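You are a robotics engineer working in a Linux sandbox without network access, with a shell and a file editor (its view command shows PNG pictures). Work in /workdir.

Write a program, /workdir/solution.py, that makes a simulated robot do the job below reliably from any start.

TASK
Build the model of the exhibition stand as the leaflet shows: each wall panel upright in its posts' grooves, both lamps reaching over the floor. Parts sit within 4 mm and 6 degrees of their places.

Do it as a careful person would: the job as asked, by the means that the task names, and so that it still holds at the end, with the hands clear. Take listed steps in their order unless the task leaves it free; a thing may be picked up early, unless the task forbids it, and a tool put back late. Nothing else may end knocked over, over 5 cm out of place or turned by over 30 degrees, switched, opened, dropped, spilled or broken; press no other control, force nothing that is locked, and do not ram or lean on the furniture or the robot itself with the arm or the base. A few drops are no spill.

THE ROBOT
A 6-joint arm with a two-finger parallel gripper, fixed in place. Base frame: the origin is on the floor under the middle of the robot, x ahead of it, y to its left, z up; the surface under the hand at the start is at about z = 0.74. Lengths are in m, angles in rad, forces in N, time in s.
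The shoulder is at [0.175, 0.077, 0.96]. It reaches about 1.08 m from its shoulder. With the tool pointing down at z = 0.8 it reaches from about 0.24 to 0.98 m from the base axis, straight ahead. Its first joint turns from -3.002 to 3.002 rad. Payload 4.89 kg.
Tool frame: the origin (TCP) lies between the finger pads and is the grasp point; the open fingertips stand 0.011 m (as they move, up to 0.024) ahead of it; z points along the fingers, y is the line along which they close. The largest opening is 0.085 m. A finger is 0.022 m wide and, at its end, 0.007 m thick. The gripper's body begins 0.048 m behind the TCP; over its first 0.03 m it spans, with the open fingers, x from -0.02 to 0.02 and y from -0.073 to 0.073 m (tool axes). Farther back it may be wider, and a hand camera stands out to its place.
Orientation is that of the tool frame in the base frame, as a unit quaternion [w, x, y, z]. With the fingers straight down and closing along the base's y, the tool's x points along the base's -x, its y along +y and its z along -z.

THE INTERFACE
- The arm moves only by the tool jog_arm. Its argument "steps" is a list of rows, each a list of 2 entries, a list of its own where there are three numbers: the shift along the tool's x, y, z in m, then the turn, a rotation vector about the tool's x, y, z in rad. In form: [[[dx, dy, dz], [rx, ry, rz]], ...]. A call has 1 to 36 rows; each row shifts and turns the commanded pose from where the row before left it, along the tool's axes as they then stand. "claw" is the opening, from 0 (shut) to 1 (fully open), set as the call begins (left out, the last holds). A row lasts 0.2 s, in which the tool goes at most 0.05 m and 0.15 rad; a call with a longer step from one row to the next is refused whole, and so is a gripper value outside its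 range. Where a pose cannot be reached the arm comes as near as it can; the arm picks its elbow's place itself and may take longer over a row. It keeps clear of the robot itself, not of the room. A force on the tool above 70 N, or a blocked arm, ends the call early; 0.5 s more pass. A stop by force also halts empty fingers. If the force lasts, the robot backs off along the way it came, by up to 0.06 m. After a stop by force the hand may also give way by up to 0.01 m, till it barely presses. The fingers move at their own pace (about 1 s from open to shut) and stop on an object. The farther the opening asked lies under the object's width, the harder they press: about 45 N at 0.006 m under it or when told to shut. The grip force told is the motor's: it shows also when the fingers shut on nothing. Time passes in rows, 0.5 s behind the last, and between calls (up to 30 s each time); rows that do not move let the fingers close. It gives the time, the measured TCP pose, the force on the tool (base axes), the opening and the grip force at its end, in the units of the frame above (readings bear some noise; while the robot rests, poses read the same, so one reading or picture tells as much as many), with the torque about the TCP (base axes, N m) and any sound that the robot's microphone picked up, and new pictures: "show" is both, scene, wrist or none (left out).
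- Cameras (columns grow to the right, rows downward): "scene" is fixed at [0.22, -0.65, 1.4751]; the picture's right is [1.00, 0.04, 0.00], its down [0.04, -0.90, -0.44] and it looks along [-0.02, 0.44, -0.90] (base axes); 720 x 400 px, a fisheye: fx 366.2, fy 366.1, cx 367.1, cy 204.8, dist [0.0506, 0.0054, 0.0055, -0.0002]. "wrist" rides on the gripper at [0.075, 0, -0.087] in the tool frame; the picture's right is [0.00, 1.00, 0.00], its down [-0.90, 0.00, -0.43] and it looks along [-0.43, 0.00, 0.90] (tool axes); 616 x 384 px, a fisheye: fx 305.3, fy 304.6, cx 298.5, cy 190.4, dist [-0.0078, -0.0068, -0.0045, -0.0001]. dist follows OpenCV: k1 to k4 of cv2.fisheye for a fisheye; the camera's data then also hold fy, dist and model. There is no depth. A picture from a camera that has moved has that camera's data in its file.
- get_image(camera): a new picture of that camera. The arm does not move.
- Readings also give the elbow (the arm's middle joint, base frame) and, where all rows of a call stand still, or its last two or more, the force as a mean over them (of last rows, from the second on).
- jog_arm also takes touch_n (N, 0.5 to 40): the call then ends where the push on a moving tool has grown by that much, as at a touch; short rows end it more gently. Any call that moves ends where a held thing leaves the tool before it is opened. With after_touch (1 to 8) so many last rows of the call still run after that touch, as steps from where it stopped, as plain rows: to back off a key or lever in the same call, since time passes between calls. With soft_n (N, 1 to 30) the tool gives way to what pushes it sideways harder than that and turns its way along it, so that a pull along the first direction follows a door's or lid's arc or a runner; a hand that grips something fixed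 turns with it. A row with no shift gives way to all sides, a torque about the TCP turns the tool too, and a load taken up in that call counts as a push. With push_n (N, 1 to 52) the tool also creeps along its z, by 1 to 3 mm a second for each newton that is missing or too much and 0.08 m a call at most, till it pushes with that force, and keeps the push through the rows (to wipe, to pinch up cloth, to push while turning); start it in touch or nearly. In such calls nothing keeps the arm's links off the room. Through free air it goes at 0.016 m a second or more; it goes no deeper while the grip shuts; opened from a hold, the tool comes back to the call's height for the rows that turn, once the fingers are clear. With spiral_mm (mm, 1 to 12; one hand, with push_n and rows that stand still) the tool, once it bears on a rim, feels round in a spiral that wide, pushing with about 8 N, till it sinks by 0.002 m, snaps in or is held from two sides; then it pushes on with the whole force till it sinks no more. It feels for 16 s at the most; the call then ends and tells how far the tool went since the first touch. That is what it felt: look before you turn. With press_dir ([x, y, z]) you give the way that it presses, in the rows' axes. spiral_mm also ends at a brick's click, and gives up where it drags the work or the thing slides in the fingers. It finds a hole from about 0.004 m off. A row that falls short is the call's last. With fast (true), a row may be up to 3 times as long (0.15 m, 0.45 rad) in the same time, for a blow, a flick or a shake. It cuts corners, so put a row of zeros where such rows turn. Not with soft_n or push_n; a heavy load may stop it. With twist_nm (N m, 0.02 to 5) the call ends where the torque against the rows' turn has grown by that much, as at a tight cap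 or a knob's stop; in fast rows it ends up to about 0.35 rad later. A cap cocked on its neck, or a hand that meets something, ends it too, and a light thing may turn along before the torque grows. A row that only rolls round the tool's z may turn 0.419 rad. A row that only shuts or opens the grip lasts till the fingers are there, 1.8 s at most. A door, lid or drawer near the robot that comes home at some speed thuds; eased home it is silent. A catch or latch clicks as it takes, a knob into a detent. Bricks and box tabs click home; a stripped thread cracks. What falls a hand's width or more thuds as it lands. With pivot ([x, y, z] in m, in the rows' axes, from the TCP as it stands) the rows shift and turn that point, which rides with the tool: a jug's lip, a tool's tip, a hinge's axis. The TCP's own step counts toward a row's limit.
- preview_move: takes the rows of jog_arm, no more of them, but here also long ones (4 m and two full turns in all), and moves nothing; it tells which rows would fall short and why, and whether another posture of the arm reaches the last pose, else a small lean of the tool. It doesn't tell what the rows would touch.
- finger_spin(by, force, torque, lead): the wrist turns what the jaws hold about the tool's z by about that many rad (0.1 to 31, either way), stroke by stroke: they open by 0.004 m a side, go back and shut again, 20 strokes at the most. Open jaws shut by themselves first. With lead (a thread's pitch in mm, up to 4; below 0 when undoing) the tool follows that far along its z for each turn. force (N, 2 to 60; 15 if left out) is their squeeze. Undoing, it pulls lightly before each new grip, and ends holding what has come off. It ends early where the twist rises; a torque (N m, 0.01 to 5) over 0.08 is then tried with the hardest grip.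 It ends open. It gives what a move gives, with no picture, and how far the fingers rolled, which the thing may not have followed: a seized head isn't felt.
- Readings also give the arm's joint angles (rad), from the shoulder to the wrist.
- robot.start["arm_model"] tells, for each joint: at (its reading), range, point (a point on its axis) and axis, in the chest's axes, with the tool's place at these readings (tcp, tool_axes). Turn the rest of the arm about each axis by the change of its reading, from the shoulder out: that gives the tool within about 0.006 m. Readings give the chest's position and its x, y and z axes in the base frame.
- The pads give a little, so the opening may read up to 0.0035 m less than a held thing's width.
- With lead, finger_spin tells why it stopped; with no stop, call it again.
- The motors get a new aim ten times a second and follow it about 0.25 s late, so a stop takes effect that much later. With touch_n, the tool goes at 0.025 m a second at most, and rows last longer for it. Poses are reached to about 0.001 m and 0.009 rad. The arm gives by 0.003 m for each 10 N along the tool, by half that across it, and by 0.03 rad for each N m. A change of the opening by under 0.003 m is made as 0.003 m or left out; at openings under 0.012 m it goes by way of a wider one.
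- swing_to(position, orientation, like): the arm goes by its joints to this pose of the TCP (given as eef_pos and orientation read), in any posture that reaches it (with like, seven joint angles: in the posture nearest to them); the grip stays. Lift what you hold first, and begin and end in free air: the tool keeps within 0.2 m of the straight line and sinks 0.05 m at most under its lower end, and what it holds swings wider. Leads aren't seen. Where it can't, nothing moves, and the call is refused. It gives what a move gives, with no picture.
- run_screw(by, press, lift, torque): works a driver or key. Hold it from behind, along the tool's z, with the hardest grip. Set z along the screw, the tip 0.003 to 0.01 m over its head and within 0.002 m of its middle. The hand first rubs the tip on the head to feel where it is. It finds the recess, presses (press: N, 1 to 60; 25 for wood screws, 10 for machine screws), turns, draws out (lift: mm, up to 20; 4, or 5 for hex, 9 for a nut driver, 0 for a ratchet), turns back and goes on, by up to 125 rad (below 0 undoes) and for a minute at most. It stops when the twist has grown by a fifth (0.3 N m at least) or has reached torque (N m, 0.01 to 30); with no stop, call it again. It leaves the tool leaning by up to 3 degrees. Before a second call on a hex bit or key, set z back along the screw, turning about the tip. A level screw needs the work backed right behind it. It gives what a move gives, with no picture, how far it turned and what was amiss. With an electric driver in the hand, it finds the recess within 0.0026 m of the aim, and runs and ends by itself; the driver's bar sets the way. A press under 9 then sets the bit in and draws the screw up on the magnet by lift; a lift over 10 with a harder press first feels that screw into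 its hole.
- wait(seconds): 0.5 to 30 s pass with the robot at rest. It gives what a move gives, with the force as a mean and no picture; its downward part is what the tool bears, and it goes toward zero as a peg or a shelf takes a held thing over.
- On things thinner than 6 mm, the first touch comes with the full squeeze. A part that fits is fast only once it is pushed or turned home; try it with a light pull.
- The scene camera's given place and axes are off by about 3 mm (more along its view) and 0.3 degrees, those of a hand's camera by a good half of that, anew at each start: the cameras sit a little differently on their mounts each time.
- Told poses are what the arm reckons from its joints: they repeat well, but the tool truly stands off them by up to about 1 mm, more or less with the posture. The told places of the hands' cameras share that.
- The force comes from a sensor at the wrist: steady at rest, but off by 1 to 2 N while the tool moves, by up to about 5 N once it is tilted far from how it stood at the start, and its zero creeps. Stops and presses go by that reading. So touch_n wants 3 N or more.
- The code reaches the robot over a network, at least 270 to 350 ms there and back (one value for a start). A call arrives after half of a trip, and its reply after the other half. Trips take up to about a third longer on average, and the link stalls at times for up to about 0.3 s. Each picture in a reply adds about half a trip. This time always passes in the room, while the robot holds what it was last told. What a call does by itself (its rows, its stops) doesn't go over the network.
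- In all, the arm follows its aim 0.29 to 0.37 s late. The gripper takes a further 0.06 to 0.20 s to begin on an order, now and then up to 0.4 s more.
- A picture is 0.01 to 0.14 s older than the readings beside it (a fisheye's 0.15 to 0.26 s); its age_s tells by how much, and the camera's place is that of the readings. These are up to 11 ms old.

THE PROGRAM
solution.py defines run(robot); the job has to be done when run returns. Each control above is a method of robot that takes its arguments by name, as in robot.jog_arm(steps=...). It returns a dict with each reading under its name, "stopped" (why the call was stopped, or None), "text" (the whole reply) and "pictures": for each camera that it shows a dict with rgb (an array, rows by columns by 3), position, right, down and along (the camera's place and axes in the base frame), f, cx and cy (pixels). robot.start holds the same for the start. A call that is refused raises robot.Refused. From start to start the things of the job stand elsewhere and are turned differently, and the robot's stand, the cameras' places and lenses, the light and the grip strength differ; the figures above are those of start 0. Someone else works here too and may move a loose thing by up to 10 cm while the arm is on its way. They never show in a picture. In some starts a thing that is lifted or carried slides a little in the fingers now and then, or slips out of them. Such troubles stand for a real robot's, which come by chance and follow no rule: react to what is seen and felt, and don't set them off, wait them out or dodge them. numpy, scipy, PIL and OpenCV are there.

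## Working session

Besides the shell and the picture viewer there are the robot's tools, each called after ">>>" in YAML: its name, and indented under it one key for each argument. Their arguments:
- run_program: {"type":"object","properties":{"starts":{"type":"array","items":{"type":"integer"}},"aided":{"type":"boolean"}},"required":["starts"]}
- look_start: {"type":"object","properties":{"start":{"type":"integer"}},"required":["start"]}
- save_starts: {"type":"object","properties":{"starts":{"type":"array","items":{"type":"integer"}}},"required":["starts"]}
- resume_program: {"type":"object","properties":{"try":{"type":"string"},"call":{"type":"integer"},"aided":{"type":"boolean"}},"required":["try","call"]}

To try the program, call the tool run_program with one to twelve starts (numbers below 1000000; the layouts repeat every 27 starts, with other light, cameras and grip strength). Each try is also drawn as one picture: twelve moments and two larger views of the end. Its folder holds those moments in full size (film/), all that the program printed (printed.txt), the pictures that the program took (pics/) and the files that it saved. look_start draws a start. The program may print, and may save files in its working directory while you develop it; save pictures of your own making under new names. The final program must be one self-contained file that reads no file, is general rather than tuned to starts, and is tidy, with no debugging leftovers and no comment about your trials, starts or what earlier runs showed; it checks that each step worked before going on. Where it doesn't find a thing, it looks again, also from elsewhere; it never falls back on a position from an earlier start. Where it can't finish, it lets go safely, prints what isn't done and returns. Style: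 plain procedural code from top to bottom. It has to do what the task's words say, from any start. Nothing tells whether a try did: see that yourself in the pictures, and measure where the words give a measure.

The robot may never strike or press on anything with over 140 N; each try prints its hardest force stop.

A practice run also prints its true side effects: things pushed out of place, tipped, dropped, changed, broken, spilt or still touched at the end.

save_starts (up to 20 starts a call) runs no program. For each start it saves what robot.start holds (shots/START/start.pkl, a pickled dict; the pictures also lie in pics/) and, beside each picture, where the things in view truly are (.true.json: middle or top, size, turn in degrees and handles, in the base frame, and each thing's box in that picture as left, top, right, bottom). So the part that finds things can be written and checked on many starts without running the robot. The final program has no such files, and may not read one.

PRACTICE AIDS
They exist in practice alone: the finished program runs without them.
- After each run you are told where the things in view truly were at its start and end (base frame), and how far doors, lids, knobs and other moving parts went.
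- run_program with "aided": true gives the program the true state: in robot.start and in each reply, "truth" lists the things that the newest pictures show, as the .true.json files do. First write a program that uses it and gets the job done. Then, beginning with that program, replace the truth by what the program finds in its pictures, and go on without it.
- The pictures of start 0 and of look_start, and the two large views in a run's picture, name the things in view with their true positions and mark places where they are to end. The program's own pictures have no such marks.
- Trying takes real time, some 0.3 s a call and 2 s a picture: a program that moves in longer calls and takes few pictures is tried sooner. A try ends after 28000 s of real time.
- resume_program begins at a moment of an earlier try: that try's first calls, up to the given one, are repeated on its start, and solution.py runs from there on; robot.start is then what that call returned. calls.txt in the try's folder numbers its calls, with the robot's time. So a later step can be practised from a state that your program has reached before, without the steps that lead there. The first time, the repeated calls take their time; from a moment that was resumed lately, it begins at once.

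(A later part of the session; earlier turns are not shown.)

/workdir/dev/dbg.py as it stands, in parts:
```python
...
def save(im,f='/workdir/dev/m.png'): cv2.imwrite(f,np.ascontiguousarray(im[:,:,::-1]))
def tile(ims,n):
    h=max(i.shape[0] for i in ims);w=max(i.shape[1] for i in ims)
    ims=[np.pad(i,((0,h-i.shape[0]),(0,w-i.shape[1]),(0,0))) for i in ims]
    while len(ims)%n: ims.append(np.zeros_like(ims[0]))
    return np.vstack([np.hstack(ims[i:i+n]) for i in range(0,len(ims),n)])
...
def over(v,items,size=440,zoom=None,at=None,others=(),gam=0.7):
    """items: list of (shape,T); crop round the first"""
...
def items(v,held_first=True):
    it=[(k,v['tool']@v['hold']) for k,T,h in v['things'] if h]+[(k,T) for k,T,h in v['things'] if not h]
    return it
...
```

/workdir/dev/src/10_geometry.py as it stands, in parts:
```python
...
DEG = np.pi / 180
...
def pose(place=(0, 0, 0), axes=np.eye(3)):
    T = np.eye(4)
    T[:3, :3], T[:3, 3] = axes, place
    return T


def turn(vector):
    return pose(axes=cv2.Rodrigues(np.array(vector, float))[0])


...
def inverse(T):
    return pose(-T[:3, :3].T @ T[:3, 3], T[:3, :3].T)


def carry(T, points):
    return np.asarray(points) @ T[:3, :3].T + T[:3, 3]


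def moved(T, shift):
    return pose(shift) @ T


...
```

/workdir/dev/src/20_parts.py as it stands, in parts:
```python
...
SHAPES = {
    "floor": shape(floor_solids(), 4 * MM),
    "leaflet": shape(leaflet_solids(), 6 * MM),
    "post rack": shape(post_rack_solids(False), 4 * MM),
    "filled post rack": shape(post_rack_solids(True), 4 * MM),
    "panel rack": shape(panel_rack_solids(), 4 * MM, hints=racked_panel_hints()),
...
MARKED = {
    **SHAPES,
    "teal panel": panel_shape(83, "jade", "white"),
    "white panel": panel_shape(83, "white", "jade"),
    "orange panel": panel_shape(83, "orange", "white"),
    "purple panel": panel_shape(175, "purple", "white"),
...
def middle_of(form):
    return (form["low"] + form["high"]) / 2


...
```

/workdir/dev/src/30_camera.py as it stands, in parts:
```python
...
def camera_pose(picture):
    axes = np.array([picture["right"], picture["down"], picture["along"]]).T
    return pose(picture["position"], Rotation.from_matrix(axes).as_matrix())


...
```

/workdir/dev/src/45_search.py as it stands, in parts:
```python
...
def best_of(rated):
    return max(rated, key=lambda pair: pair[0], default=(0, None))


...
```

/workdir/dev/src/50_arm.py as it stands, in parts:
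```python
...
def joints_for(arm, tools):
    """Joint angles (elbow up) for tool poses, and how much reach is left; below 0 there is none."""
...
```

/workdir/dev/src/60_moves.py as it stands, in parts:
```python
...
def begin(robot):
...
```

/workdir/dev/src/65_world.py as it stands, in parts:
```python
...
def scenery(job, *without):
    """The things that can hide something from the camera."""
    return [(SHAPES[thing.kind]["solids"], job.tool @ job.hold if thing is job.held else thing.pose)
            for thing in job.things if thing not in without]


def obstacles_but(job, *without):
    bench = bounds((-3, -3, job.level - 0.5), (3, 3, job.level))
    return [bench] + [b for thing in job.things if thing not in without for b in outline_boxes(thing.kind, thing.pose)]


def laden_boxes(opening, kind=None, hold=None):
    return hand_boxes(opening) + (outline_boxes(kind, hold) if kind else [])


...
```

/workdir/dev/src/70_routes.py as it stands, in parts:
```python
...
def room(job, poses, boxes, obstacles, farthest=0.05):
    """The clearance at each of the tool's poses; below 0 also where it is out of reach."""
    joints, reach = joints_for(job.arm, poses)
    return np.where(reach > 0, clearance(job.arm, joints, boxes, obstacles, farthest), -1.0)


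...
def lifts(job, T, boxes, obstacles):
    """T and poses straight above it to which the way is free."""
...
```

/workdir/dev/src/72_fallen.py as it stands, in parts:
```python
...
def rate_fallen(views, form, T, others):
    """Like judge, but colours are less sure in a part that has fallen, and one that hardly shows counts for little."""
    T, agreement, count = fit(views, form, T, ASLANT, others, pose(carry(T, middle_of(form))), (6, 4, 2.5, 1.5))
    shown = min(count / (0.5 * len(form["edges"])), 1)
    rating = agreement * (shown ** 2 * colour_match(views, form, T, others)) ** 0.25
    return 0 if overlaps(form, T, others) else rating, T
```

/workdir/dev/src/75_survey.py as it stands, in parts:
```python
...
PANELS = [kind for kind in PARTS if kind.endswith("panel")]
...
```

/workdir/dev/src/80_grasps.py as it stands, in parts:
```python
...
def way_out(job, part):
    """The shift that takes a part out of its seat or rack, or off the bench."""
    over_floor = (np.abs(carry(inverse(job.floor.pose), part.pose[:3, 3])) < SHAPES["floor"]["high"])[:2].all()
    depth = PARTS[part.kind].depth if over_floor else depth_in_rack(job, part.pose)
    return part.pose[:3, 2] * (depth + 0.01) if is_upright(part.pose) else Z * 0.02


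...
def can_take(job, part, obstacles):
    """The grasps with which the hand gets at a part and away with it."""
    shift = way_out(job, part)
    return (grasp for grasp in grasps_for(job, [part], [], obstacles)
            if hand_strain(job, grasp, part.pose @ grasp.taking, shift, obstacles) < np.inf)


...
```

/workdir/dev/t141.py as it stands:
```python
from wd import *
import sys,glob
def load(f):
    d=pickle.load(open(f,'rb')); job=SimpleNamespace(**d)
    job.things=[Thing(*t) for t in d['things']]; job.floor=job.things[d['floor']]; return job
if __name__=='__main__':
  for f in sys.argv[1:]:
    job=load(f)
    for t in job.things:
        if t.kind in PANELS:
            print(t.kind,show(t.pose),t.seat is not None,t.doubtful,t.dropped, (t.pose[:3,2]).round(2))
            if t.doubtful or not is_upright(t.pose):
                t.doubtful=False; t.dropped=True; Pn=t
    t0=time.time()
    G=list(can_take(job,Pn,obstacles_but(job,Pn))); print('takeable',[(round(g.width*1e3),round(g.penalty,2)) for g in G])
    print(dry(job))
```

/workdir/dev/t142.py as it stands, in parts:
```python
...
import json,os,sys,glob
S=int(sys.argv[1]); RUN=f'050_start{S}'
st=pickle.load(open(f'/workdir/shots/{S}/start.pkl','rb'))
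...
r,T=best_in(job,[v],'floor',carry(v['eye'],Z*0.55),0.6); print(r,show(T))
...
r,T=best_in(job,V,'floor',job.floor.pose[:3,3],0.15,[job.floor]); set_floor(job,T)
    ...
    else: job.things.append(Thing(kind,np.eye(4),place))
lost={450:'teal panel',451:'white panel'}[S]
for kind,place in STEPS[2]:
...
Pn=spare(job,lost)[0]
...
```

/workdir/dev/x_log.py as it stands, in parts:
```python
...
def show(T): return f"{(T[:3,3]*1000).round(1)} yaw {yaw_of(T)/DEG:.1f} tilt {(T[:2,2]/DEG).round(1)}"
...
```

View /workdir/dev/m1.png

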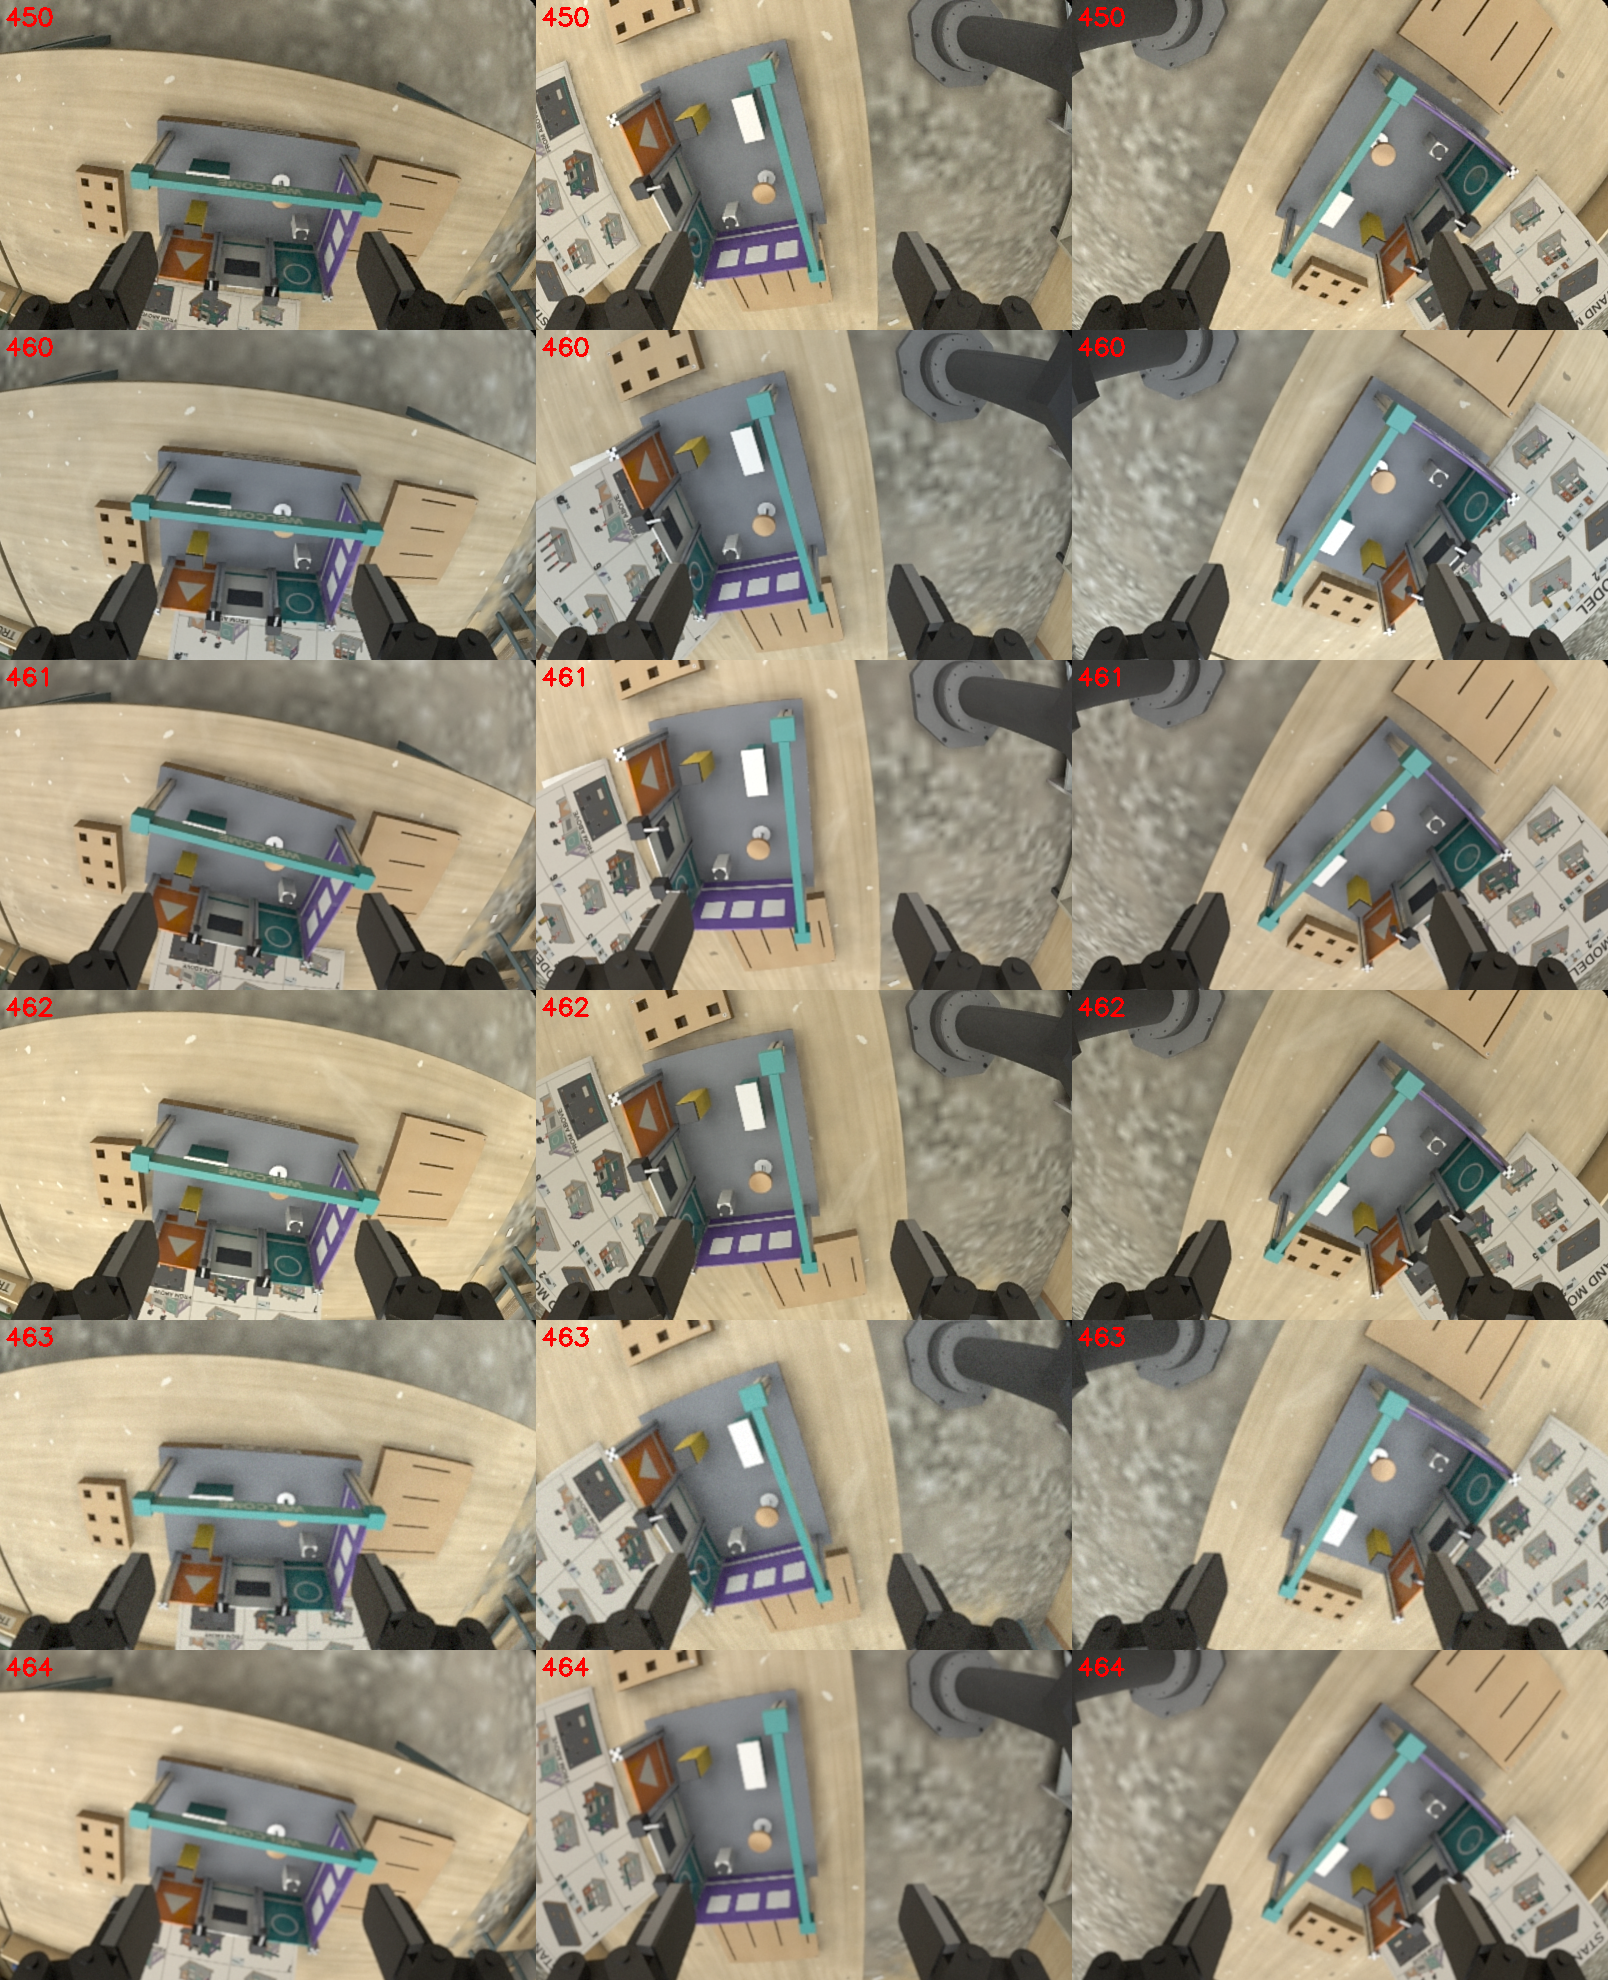

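View /workdir/dev/m2.png

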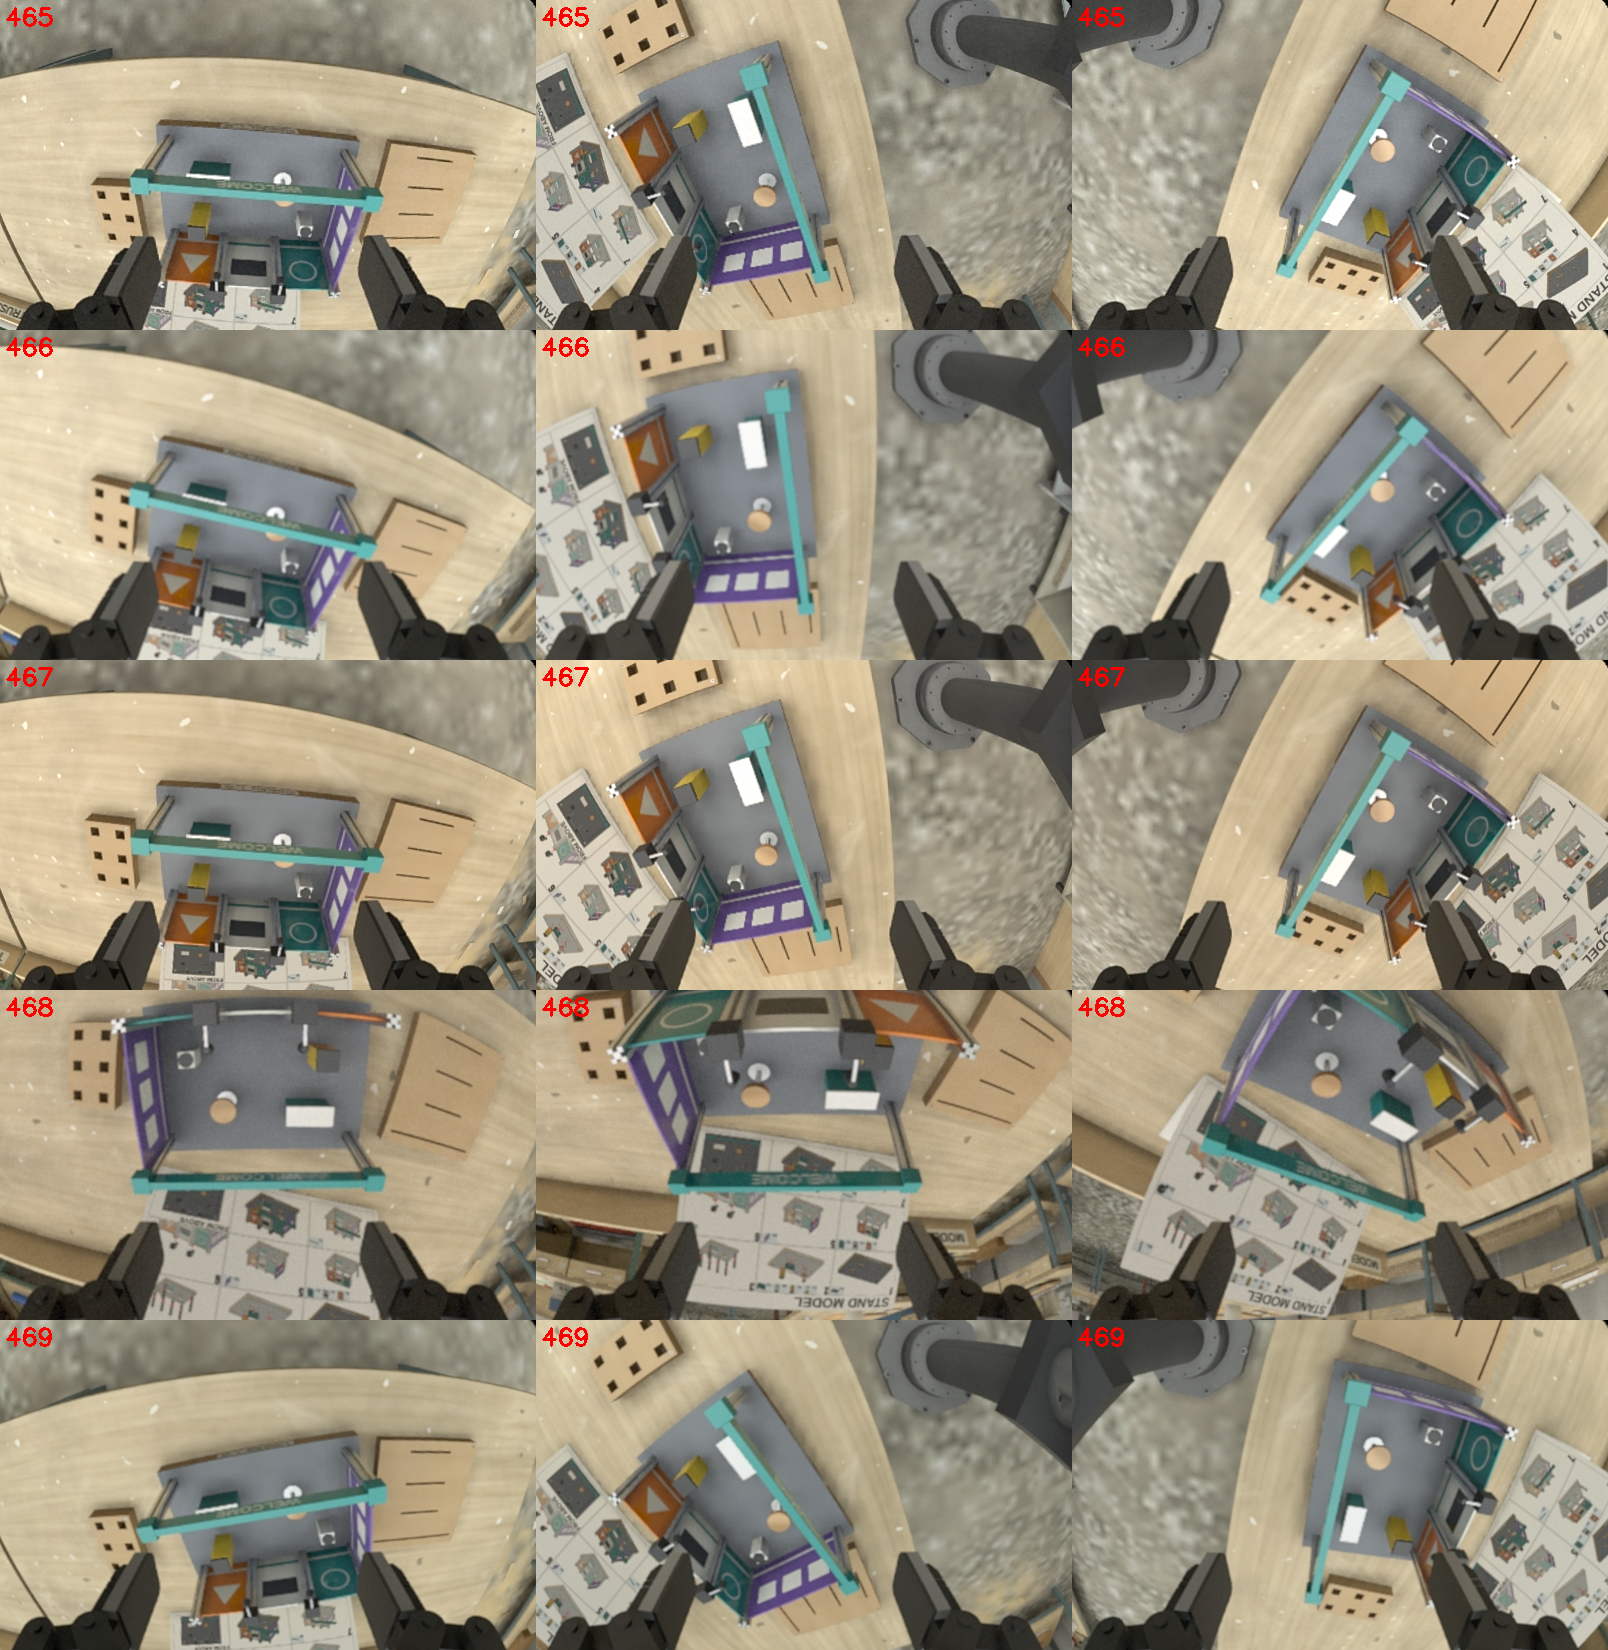

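>>> save_starts:
  starts: [460,461,462,463,464,465,466,467,468,469]

```text
shots/460: start.pkl, pics/000_scene.true.json, pics/000_wrist.true.json
shots/461: start.pkl, pics/000_scene.true.json, pics/000_wrist.true.json
shots/462: start.pkl, pics/000_scene.true.json, pics/000_wrist.true.json
shots/463: start.pkl, pics/000_scene.true.json, pics/000_wrist.true.json
shots/464: start.pkl, pics/000_scene.true.json, pics/000_wrist.true.json
shots/465: start.pkl, pics/000_scene.true.json, pics/000_wrist.true.json
shots/466: start.pkl, pics/000_scene.true.json, pics/000_wrist.true.json
shots/467: start.pkl, pics/000_scene.true.json, pics/000_wrist.true.json
shots/468: start.pkl, pics/000_scene.true.json, pics/000_wrist.true.json
shots/469: start.pkl, pics/000_scene.true.json, pics/000_wrist.true.json
```

```bash
cd /workdir/dev; cat > chk55.py <<'EOF'
import numpy as np
# floor; posts; white, orange, teal, purple; counter, plinth, tower, table, beam  (x y yaw), true end places
D={450:"509 613 -44;672 584 46;605 648 47;472 774 -43;539 711 -44;345 641 46;545 451 -44;572 679 136;638 617 136;506 743 -44;409 708 -133;528 532 136;468 700 136;595 579 136;452 618 63;445 546 137",
460:"504 555 -45;667 522 44;342 589 45;536 392 45;602 587 -45;473 718 -46;537 653 -45;570 621 135;634 555 135;505 686 -45;407 653 -135;521 474 -45;466 644 45;589 519 45;448 562 151;439 490 135",
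461:"521 610 -52;679 559 38;535 445 38;622 631 -52;364 662 -52;508 776 -52;565 703 -52;594 667 -52;651 595 128;537 739 -52;437 719 -142;529 528 128;493 702 128;601 565 -52;466 623 -173;449 553 -52",
462:"546 585 -51;704 537 39;562 420 39;646 608 -51;387 633 -51;529 750 -51;588 679 -51;617 643 -51;675 573 129;559 714 -51;458 692 -141;555 502 -51;515 677 -51;626 541 129;490 598 -45;475 527 129",
463:"535 572 -44;632 607 47;572 410 47;698 544 -44;371 600 -43;498 734 -44;565 671 -44;598 639 136;665 576 137;531 703 -43;434 668 -133;554 491 137;494 659 -133;620 539 136;478 578 156;472 505 -43",
464:"477 632 -46;639 598 44;508 469 44;575 664 -46;315 667 -46;446 795 -45;510 729 -45;543 696 -46;608 630 -45;478 763 -45;380 730 -136;493 551 -46;439 721 45;561 596 134;420 640 17;411 568 134",
465:"567 565 -47;602 662 43;729 528 -47;539 729 -47;665 595 -47;405 603 43;595 402 -47;634 629 133;697 562 133;571 695 -47;472 665 -137;582 484 133;531 655 133;651 527 43;511 574 -178;500 502 -47",
466:"410 591 -43;574 563 47;447 429 47;507 626 -43;247 619 -43;373 752 -43;440 689 -43;474 657 -44;541 594 137;406 721 -43;310 685 -133;430 510 137;369 678 -43;496 558 47;354 596 6;347 524 -43",
467:"477 550 -42;573 588 48;518 389 48;641 527 -42;313 574 -42;435 711 -42;504 649 -42;539 618 138;607 558 138;470 681 -42;374 642 48;499 470 -42;433 636 48;564 519 138;420 554 178;415 482 138",
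468:"494 640 147;328 639 57;405 589 57;558 487 -34;481 538 -33;660 641 -34;429 793 -34;443 564 147;365 615 146;519 513 146;609 563 -124;460 716 147;550 561 -123;404 658 56;550 644 160;545 717 -34",
469:"515 424 -38;462 582 52;349 436 52;535 525 -38;568 267 -38;680 413 -38;607 469 -38;570 498 142;643 442 -37;498 554 142;406 508 52;542 346 -38;465 507 52;603 400 -128;457 424 23;459 352 -38"}
H=[(-138,92),(-46,92),(46,92),(138,92),(-138,-92),(138,-92)]
G=[H]*6+[[p] for p in [(0,92),(92,92),(-92,92),(-138,0),(70,-45),(-90,35),(85,35),(-45,-35),(0,-92)]]
for s,t in D.items():
    A=np.array([r.split() for r in t.split(';')],float); a=np.radians(A[0,2]); R=np.array([[np.cos(a),-np.sin(a)],[np.sin(a),np.cos(a)]])
    L=(A[1:,:2]-A[0,:2])@R
    d=[np.linalg.norm(np.array(g)-l,axis=1).min() for g,l in zip(G,L)]
    y=np.delete(abs((A[1:,2]-A[0,2]+45)%90-45),13)
    print(s,'worst %.1f mm %.0f deg'%(max(d),y.max()))
EOF
python3 chk55.py
sed -e "s/RUN=f'050_start{S}'/RUN=f'055_start{S}'/" -e "s/{450:'teal panel',451:'white panel'}/{459:'teal panel'}/" t142.py > t145.py; OMP_NUM_THREADS=1 timeout 200 python3 t145.py 459 | tail -4
cat > t146.py <<'EOF'
from t141 import *
job=load('cache/r459_0300.pkl'); Pn=[t for t in job.things if t.doubtful][0]; Pn.doubtful=False
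ob=obstacles_but(job,Pn)
G=list(can_take(job,Pn,ob)); print(len(G))
for g in G[:40:2]:
    tool=moved(Pn.pose@g.taking,way_out(job,Pn)); boxes=laden_boxes(g.width,Pn.kind,inverse(g.tool))
    col=[moved(tool,Z*h) for h in (0,0.02,0.05,0.08,0.11,0.14)]
    print(g.tool[:3,2].round(2),g.tool[:3,0].round(1),g.tool[:3,3].round(3),(room(job,col,boxes,ob)*1e3).round(1),len(lifts(job,tool,boxes,ob)),joints_for(job.arm,tool)[0].round(2))
for t in job.things:
    if t.kind in PANELS: print(t.kind,show(t.pose))
EOF
OMP_NUM_THREADS=1 python3 t146.py; awk 'NR>300 && NR<345' ../runs/055_start459/calls.txt | tr '\n' ';'
```

```text
450 worst 2.0 mm 1 deg
460 worst 1.6 mm 1 deg
461 worst 1.6 mm 0 deg
462 worst 1.7 mm 0 deg
463 worst 2.0 mm 1 deg
464 worst 1.7 mm 1 deg
465 worst 1.5 mm 0 deg
466 worst 1.8 mm 1 deg
467 worst 1.2 mm 0 deg
468 worst 2.7 mm 1 deg
469 worst 2.4 mm 1 deg
0.8091634192655004 [ 414.23 -409.21  741.33] yaw -148.86 tilt [ 0.07 -0.03]
[]
floor 0.7425083240843507 [-0.16  0.27  0.26] [-0.04  0.08  0.06]
0.3353695003443678 [ 656.9 -221.5  795.5] yaw -122.47 tilt [-36.84   8.16] [ 0.6183 -0.213   0.8407]
734
[ 0.  0. -1.] [-1.  0. -0.] [-0.     0.     0.119] [ 5.4  4.8  4.  20.1 50.  50. ] 3 [[-0.78  0.26  2.38  3.27  1.21  1.58]]
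[ 0.  0. -1.] [-1.  0. -0.] [-0.     0.     0.101] [ 5.4  4.8  4.  20.1 50.  50. ] 3 [[-0.76  0.32  2.35  3.31  1.22  1.6 ]]
[ 0.  0. -1.] [-1.  0. -0.] [0.015 0.    0.105] [ 5.4  4.8  4.  20.1 50.  50. ] 3 [[-0.8   0.31  2.36  3.31  1.2   1.56]]
[ 0.  0. -1.] [-1.  0. -0.] [-0.     0.     0.126] [ 5.4  4.8  4.  20.1 50.  50. ] 3 [[-0.78  0.24  2.39  3.26  1.21  1.58]]
[ 0.26  0.   -0.97] [-1.   0.  -0.3] [-0.004  0.     0.119] [ 5.4  4.8  4.  20.1 50.  50. ] 3 [[-0.61  0.26  2.32  3.22  1.58  1.72]]
[ 0.26  0.   -0.97] [-1.   0.  -0.3] [-0.004  0.     0.101] [ 5.4  4.8  4.  20.1 50.  50. ] 3 [[-0.6   0.32  2.29  3.25  1.58  1.73]]
[ 0.26  0.   -0.97] [-1.   0.  -0.3] [0.011 0.    0.105] [ 5.4  4.8  4.  20.1 50.  50. ] 3 [[-0.63  0.31  2.31  3.26  1.56  1.7 ]]
[ 0.26  0.   -0.97] [-1.   0.  -0.3] [-0.004  0.     0.126] [ 5.4  4.8  4.  20.1 50.  50. ] 3 [[-0.61  0.24  2.33  3.2   1.57  1.71]]
[ 0.26  0.   -0.97] [-1.   0.  -0.3] [0.027 0.    0.126] [ 5.4  4.8  4.  20.1 50.  50. ] 3 [[-0.69  0.25  2.35  3.24  1.53  1.65]]
[ 0.5   0.   -0.87] [-0.9  0.  -0.5] [-0.023  0.     0.103] [ 5.4  4.8  4.  20.1 50.  50. ] 3 [[-0.42  0.34  2.18  3.08  1.94  1.89]]
[ 0.  0. -1.] [-1.  0. -0.] [-0.     0.     0.119] [ 5.4  4.8  4.  20.1 50.  50. ] 3 [[-0.78  0.26  2.38  3.27  1.21  1.58]]
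[ 0.5   0.   -0.87] [-0.9  0.  -0.5] [-0.038  0.     0.124] [ 5.4  4.8  4.  20.1 50.  50. ] 3 [[-0.39  0.28  2.19  3.01  1.95  1.92]]
[-0.26  0.   -0.97] [-1.   0.   0.3] [-0.011  0.     0.105] [ 5.4  4.8  4.  20.1 50.  50. ] 3 [[-0.88  0.35  2.37  3.3   0.89  1.48]]
[ 0.71  0.   -0.71] [-0.7  0.  -0.7] [-0.011  0.     0.115] [ 5.4  4.8  4.  20.1 50.  50. ] 3 [[-0.33  0.38  2.1   2.88  2.22  2.03]]
[ 0.26 -0.   -0.97] [ 1.  -0.   0.3] [0.011 0.    0.105] [ 5.4  4.8  4.  20.1 50.  50. ] 3 [[-0.63  0.31  2.31  3.26  1.56 -1.45]]
[ 0.71  0.   -0.71] [-0.7  0.  -0.7] [-0.011  0.     0.097] [ 5.4  4.8  4.  20.1 50.  50. ] 3 [[-0.33  0.43  2.08  2.9   2.22  2.03]]
[-0.26  0.   -0.97] [-1.   0.   0.3] [-0.027  0.     0.126] [ 5.4  4.8  4.  20.1 50.  50. ] 3 [[-0.86  0.28  2.39  3.26  0.9   1.5 ]]
[ 0.71  0.   -0.71] [-0.7  0.  -0.7] [-0.026  0.     0.101] [ 5.4  4.8  4.  20.1 50.  50. ] 3 [[-0.3   0.42  2.06  2.85  2.23  2.07]]
[ 0.  0. -1.] [-1.  0. -0.] [-0.     0.     0.126] [ 5.4  4.8  4.  20.1 50.  50. ] 3 [[-0.78  0.24  2.39  3.26  1.21  1.58]]
[ 0.26 -0.   -0.97] [ 1.  -0.   0.3] [0.027 0.    0.126] [ 5.4  4.8  4.  20.1 50.  50. ] 3 [[-0.69  0.25  2.35  3.24  1.53 -1.49]]
purple panel [ 677.93 -226.45  742.66] yaw 45.04 tilt [-0.93  1.29]
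teal panel [ 656.9 -221.5  795.5] yaw -122.47 tilt [-36.84   8.16]
orange panel [ 388.58 -535.87  767.67] yaw -148.78 tilt [0. 0.]
white panel [ 467.26 -488.19  767.67] yaw -148.78 tilt [0. 0.]
301 656.3 s preview_move;302 662.7 s jog_arm;303 664.3 s jog_arm;304 667.7 s jog_arm;305 669.5 s jog_arm;306 671.4 s jog_arm;307 671.7 s preview_move;308 679.7 s jog_arm;309 683.0 s jog_arm;310 684.8 s jog_arm;311 687.5 s jog_arm;312 688.7 s jog_arm;313 689.9 s jog_arm;314 692.5 s jog_arm;315 694.4 s jog_arm;316 702.9 s jog_arm;317 705.2 s jog_arm;318 707.5 s jog_arm;319 709.2 s jog_arm;320 712.1 s jog_arm;321 717.1 s preview_move;322 717.5 s preview_move;323 718.6 s preview_move;324 719.0 s preview_move;325 720.2 s preview_move;326 720.5 s preview_move;327 721.7 s preview_move;328 722.0 s preview_move;329 723.1 s preview_move;330 723.5 s preview_move;331 724.5 s preview_move;332 724.9 s preview_move;333 726.0 s preview_move;334 726.4 s preview_move;335 727.6 s preview_move;336 728.0 s preview_move;337 729.1 s preview_move;338 729.4 s preview_move;339 730.6 s preview_move;340 730.9 s preview_move;341 732.3 s preview_move;342 732.7 s preview_move;343 733.0 s preview_move;344 733.4 s preview_move;
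```

```bash
cd /workdir/dev; cat > t147.py <<'EOF'
from t141 import *
import json,os
RUN='055_start459'
job=load('cache/r459_0300.pkl'); Pn=[t for t in job.things if t.doubtful][0]; Pn.doubtful=False
st=pickle.load(open('/workdir/shots/459/start.pkl','rb')); told=begin(SimpleNamespace(start=st)).mount
N=[int(os.path.basename(f)[:3]) for f in sorted(glob.glob(f'/workdir/runs/{RUN}/pics/*_wrist.json'))]
def view(n,opening=0.085):
    c=json.load(open(f'/workdir/runs/{RUN}/pics/{n:03d}_wrist.json'))
    rgb=cv2.imread(f'/workdir/runs/{RUN}/pics/{n:03d}_wrist.png')[:,:,::-1].copy()
    tool=camera_pose(c)@inverse(told)
    return dict(rgb=rgb,eye=tool@job.mount,tool=tool,opening=opening,gain=job.gain,focal=np.array([c['f'],c['fy']]),centre=np.array([c['cx'],c['cy']]),lens=np.r_[c['dist'][::-1],1.0])
for n in N[-22:]: print(n,(carry(view(n)['eye'],Z*0.35)*1e3).round(1))
V=[view(n) for n in N[-3:]]
mid=middle_of(SHAPES[Pn.kind])
C=[pose((0.636,-0.183,0.7635))@turn(Z*yaw*DEG)@turn(X*90*DEG)@pose(-mid) for yaw in (-135,45)]
R=[rate_fallen(V,MARKED[Pn.kind],T,scenery(job,Pn)) for T in C]; print([(round(r,2),show(T)) for r,T in R])
Pn.pose=best_of(R)[1]
save(tile([over(v,[(MARKED[Pn.kind],Pn.pose)],others=scenery(job,Pn)) for v in V],3))
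ob=obstacles_but(job,Pn)
G=list(can_take(job,Pn,ob)); print(len(G))
for g in G[:40:2]:
    tool=moved(Pn.pose@g.taking,way_out(job,Pn)); boxes=laden_boxes(g.width,Pn.kind,inverse(g.tool))
    col=[moved(tool,Z*h) for h in (0,0.02,0.05,0.08,0.11,0.14)]
    print(g.tool[:3,2].round(2),g.tool[:3,0].round(1),g.tool[:3,3].round(3),(room(job,col,boxes,ob)*1e3).round(1),len(lifts(job,tool,boxes,ob)),joints_for(job.arm,tool)[0].round(2))
d=pickle.load(open('cache/r459_0300.pkl','rb')); Pn.doubtful=True
d['things']=[(t.kind,t.pose,t.seat,t.doubtful,t.home,t.dropped) for t in job.things]; pickle.dump(d,open('cache/r459b_0300.pkl','wb'))
EOF
OMP_NUM_THREADS=1 python3 t147.py
```

```text
246 [ 144.3 -545.3  706.7]
256 [ 516.3 -333.8  700.3]
265 [ 544.9 -315.9  700.1]
276 [ 533.  -324.   707.1]
281 [ 290.8 -576.   707. ]
290 [ 282.9 -477.2  700.8]
301 [ 295.6 -467.8  709.6]
306 [ 685.7 -125.3  667. ]
314 [ 635.7 -186.2  802.8]
316 [ 637.5 -186.4  803.6]
319 [ 638.1 -186.5  803.9]
345 [602.7 -40.  669.3]
353 [ 393.  -518.6  794.6]
359 [ 402.2 -531.   770. ]
364 [ 401.1 -531.   692. ]
391 [645.  -83.  667.5]
399 [ 313.2 -564.8  793.7]
405 [ 323.1 -578.9  770.4]
410 [ 323.1 -579.   692.9]
819 [ 635.1 -183.9  769.7]
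821 [ 634.3 -184.2  769.3]
823 [ 635.4 -184.8  769.8]
[(0, '[ 677.57 -226.01  762.08] yaw -134.65 tilt [-40.74  40.26]'), (0, '[ 592.63 -142.15  762.73] yaw 45.23 tilt [ 40.68 -40.34]')]
68
[-0.   -0.97 -0.26] [-0.  -0.3  1. ] [0.    0.016 0.079] [-2.3 -2.9 -3.7 -2.1 27.9 50. ] 2 [[-0.5   0.49  2.05  2.76  1.64  0.28]]
[-0.   -0.87 -0.5 ] [-0.  -0.5  0.9] [0.    0.018 0.085] [-2.3 -2.9 -3.7 -2.1 27.9 50. ] 2 [[-0.46  0.53  2.19  3.2   1.73  0.28]]
[-0.   -0.97 -0.26] [-0.  -0.3  1. ] [0.    0.016 0.094] [-2.3 -2.9 -3.7 -2.1 27.9 50. ] 2 [[-0.49  0.47  2.08  2.78  1.64  0.28]]
[ 0.   -0.97 -0.26] [-0.   0.3 -1. ] [-0.     0.016  0.064] [-2.3 -2.9 -3.7 -2.1 27.9 50. ] 2 [[-0.5   0.51  2.01  2.75  1.64 -2.87]]
[-0.   -0.87 -0.5 ] [-0.  -0.5  0.9] [0.    0.018 0.07 ] [-2.3 -2.9 -3.7 -2.1 27.9 50. ] 2 [[-0.47  0.55  2.15  3.18  1.72  0.27]]
[ 0.   -0.87 -0.5 ] [-0.   0.5 -0.9] [-0.     0.018  0.07 ] [-2.3 -2.9 -3.7 -2.1 27.9 50. ] 2 [[-0.47  0.55  2.15  3.18  1.72 -2.87]]
[-0.   -0.97 -0.26] [-0.  -0.3  1. ] [0.    0.016 0.049] [-2.3 -2.9 -3.7 -2.1 27.9 50. ] 2 [[-0.51  0.53  1.97  2.73  1.64  0.26]]
[-0.   -0.97 -0.26] [-0.  -0.3  1. ] [0.    0.016 0.112] [-2.3 -2.9 -3.7 -2.1 27.9 50. ] 2 [[-0.48  0.44  2.13  2.8   1.65  0.29]]
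[-0.   -0.71 -0.71] [-0.  -0.7  0.7] [0.    0.018 0.093] [-2.3 -2.9 -3.7 -2.1 27.9 50. ] 2 [[-0.41  0.66  2.28  3.67  1.83  0.27]]
[ 0.   -0.87 -0.5 ] [-0.   0.5 -0.9] [-0.     0.018  0.055] [-2.3 -2.9 -3.7 -2.1 27.9 50. ] 2 [[-0.48  0.56  2.12  3.16  1.72 -2.88]]
[-0. -1. -0.] [-0. -0.  1.] [0.    0.014 0.09 ] [-2.3 -2.9 -3.7 -2.1 27.9 50. ] 2 [[-0.52  0.5   1.9   2.38  1.57  0.26]]
[-0.   -0.71 -0.71] [-0.  -0.7  0.7] [0.    0.018 0.078] [-2.3 -2.9 -3.7 -2.1 27.9 50. ] 2 [[-0.42  0.67  2.24  3.64  1.82  0.26]]
[ 0.   -0.71 -0.71] [-0.   0.7 -0.7] [-0.     0.018  0.078] [-2.3 -2.9 -3.7 -2.1 27.9 50. ] 2 [[-0.42  0.67  2.24  3.64  1.82 -2.88]]
[-0.   -0.71 -0.71] [-0.  -0.7  0.7] [0.    0.018 0.063] [-2.3 -2.9 -3.7 -2.1 27.9 50. ] 2 [[-0.44  0.68  2.21  3.62  1.81  0.25]]
[-0.   -0.71 -0.71] [-0.  -0.7  0.7] [0.    0.018 0.126] [-2.3 -2.9 -3.7 -2.1 27.9 50. ] 2 [[-0.38  0.64  2.35  3.71  1.85  0.29]]
[-0.   -0.97  0.26] [0.  0.3 1. ] [0.    0.016 0.104] [-2.3 -2.9 -3.7 -2.1 27.9 50. ] 2 [[-0.54  0.55  1.75  2.02  1.51  0.23]]
[ 0.   -0.97 -0.26] [-0.   0.3 -1. ] [-0.     0.016  0.079] [-2.3 -2.9 -3.7 -2.1 27.9 50. ] 2 [[-0.5   0.49  2.05  2.76  1.64 -2.87]]
[ 0.   -0.87 -0.5 ] [-0.   0.5 -0.9] [-0.     0.018  0.085] [-2.3 -2.9 -3.7 -2.1 27.9 50. ] 2 [[-0.46  0.53  2.19  3.2   1.73 -2.86]]
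[-0.   -0.97 -0.26] [-0.  -0.3  1. ] [0.    0.016 0.064] [-2.3 -2.9 -3.7 -2.1 27.9 50. ] 2 [[-0.5   0.51  2.01  2.75  1.64  0.27]]
[-0.   -0.87 -0.5 ] [-0.  -0.5  0.9] [0.    0.018 0.1  ] [-2.3 -2.9 -3.7 -2.1 27.9 50. ] 2 [[-0.45  0.52  2.23  3.22  1.73  0.29]]
```

View /workdir/dev/m.png

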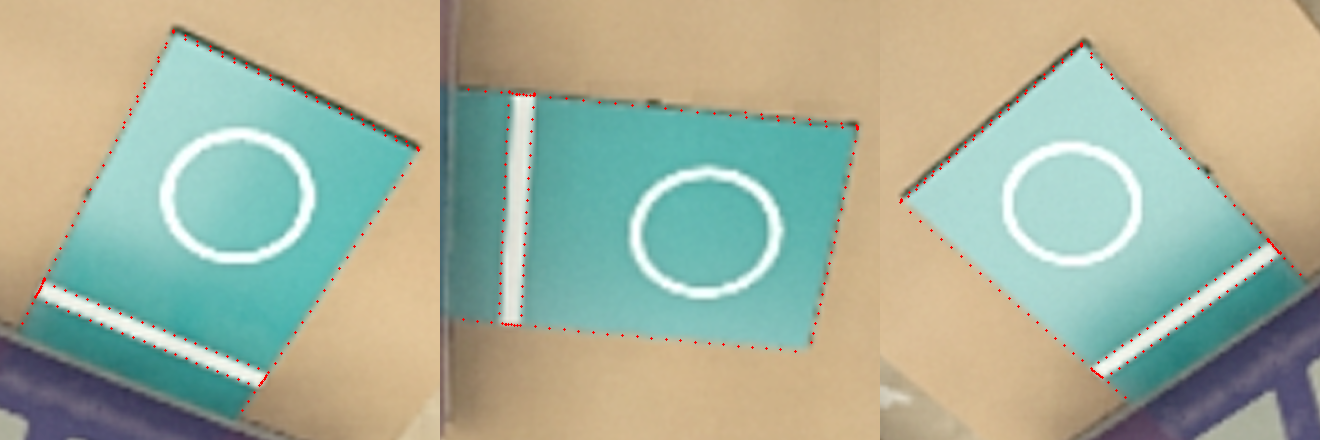

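```bash
cd /workdir/dev; grep -n -B1 -A12 "^def overlaps\|^def inside" src/*.py; grep -n "overlaps(" src/*.py
```

```text
src/10_geometry.py-138-
src/10_geometry.py:139:def inside(solids, points):
src/10_geometry.py-140-    return np.any([(points @ body["planes"][:, :3].T + body["planes"][:, 3] < 0).all(1) for body in solids], axis=0)
src/10_geometry.py-141-
src/10_geometry.py-142-
src/10_geometry.py-143-def distances_to(solids, eye, directions, skin=0.1 * MM):
src/10_geometry.py-144-    """How far each ray from the eye goes until it meets one of the solids."""
src/10_geometry.py-145-    nearest = np.full(len(directions), np.inf)
src/10_geometry.py-146-    for body in solids:
src/10_geometry.py-147-        offset = body["corners"].mean(0) - eye
src/10_geometry.py-148-        radius = np.linalg.norm(body["corners"] - eye - offset, axis=1).max()
src/10_geometry.py-149-        aimed = np.flatnonzero((directions @ offset) ** 2 > offset @ offset - radius ** 2)
src/10_geometry.py-150-        height = body["planes"] @ np.r_[eye, 1] + skin
src/10_geometry.py-151-        slope = directions[aimed] @ body["planes"][:, :3].T + 1e-12
--
src/45_search.py-135-
src/45_search.py:136:def overlaps(form, T, others):
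src/45_search.py-137-    middles = [body["corners"].mean(0) for body in form["solids"]]
src/45_search.py-138-    return any(inside(solids, carry(inverse(U) @ T, middles)).any() for solids, U in others)
src/45_search.py-139-
src/45_search.py-140-
src/45_search.py-141-def judge(views, form, T, spread, others):
src/45_search.py-142-    """Fits a shape and rates the outcome by its edges and colours.  Its room must not be taken already."""
src/45_search.py-143-    T, agreement, _ = fit(views, form, T, spread, others, pose(carry(T, middle_of(form))), (6, 4, 2.5, 1.5))
src/45_search.py-144-    return 0 if overlaps(form, T, others) else agreement * np.sqrt(colour_match(views, form, T, others)), T
src/45_search.py-145-
src/45_search.py-146-
src/45_search.py-147-def best_of(rated):
src/45_search.py-148-    return max(rated, key=lambda pair: pair[0], default=(0, None))
src/45_search.py:136:def overlaps(form, T, others):
src/45_search.py:144:    return 0 if overlaps(form, T, others) else agreement * np.sqrt(colour_match(views, form, T, others)), T
src/45_search.py:161:    guesses = [T for T in likely_poses(views, depths, form, rest, centre, radius, 40) if not overlaps(form, T, others)]
src/72_fallen.py:70:    return 0 if overlaps(form, T, others) else rating, T
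```

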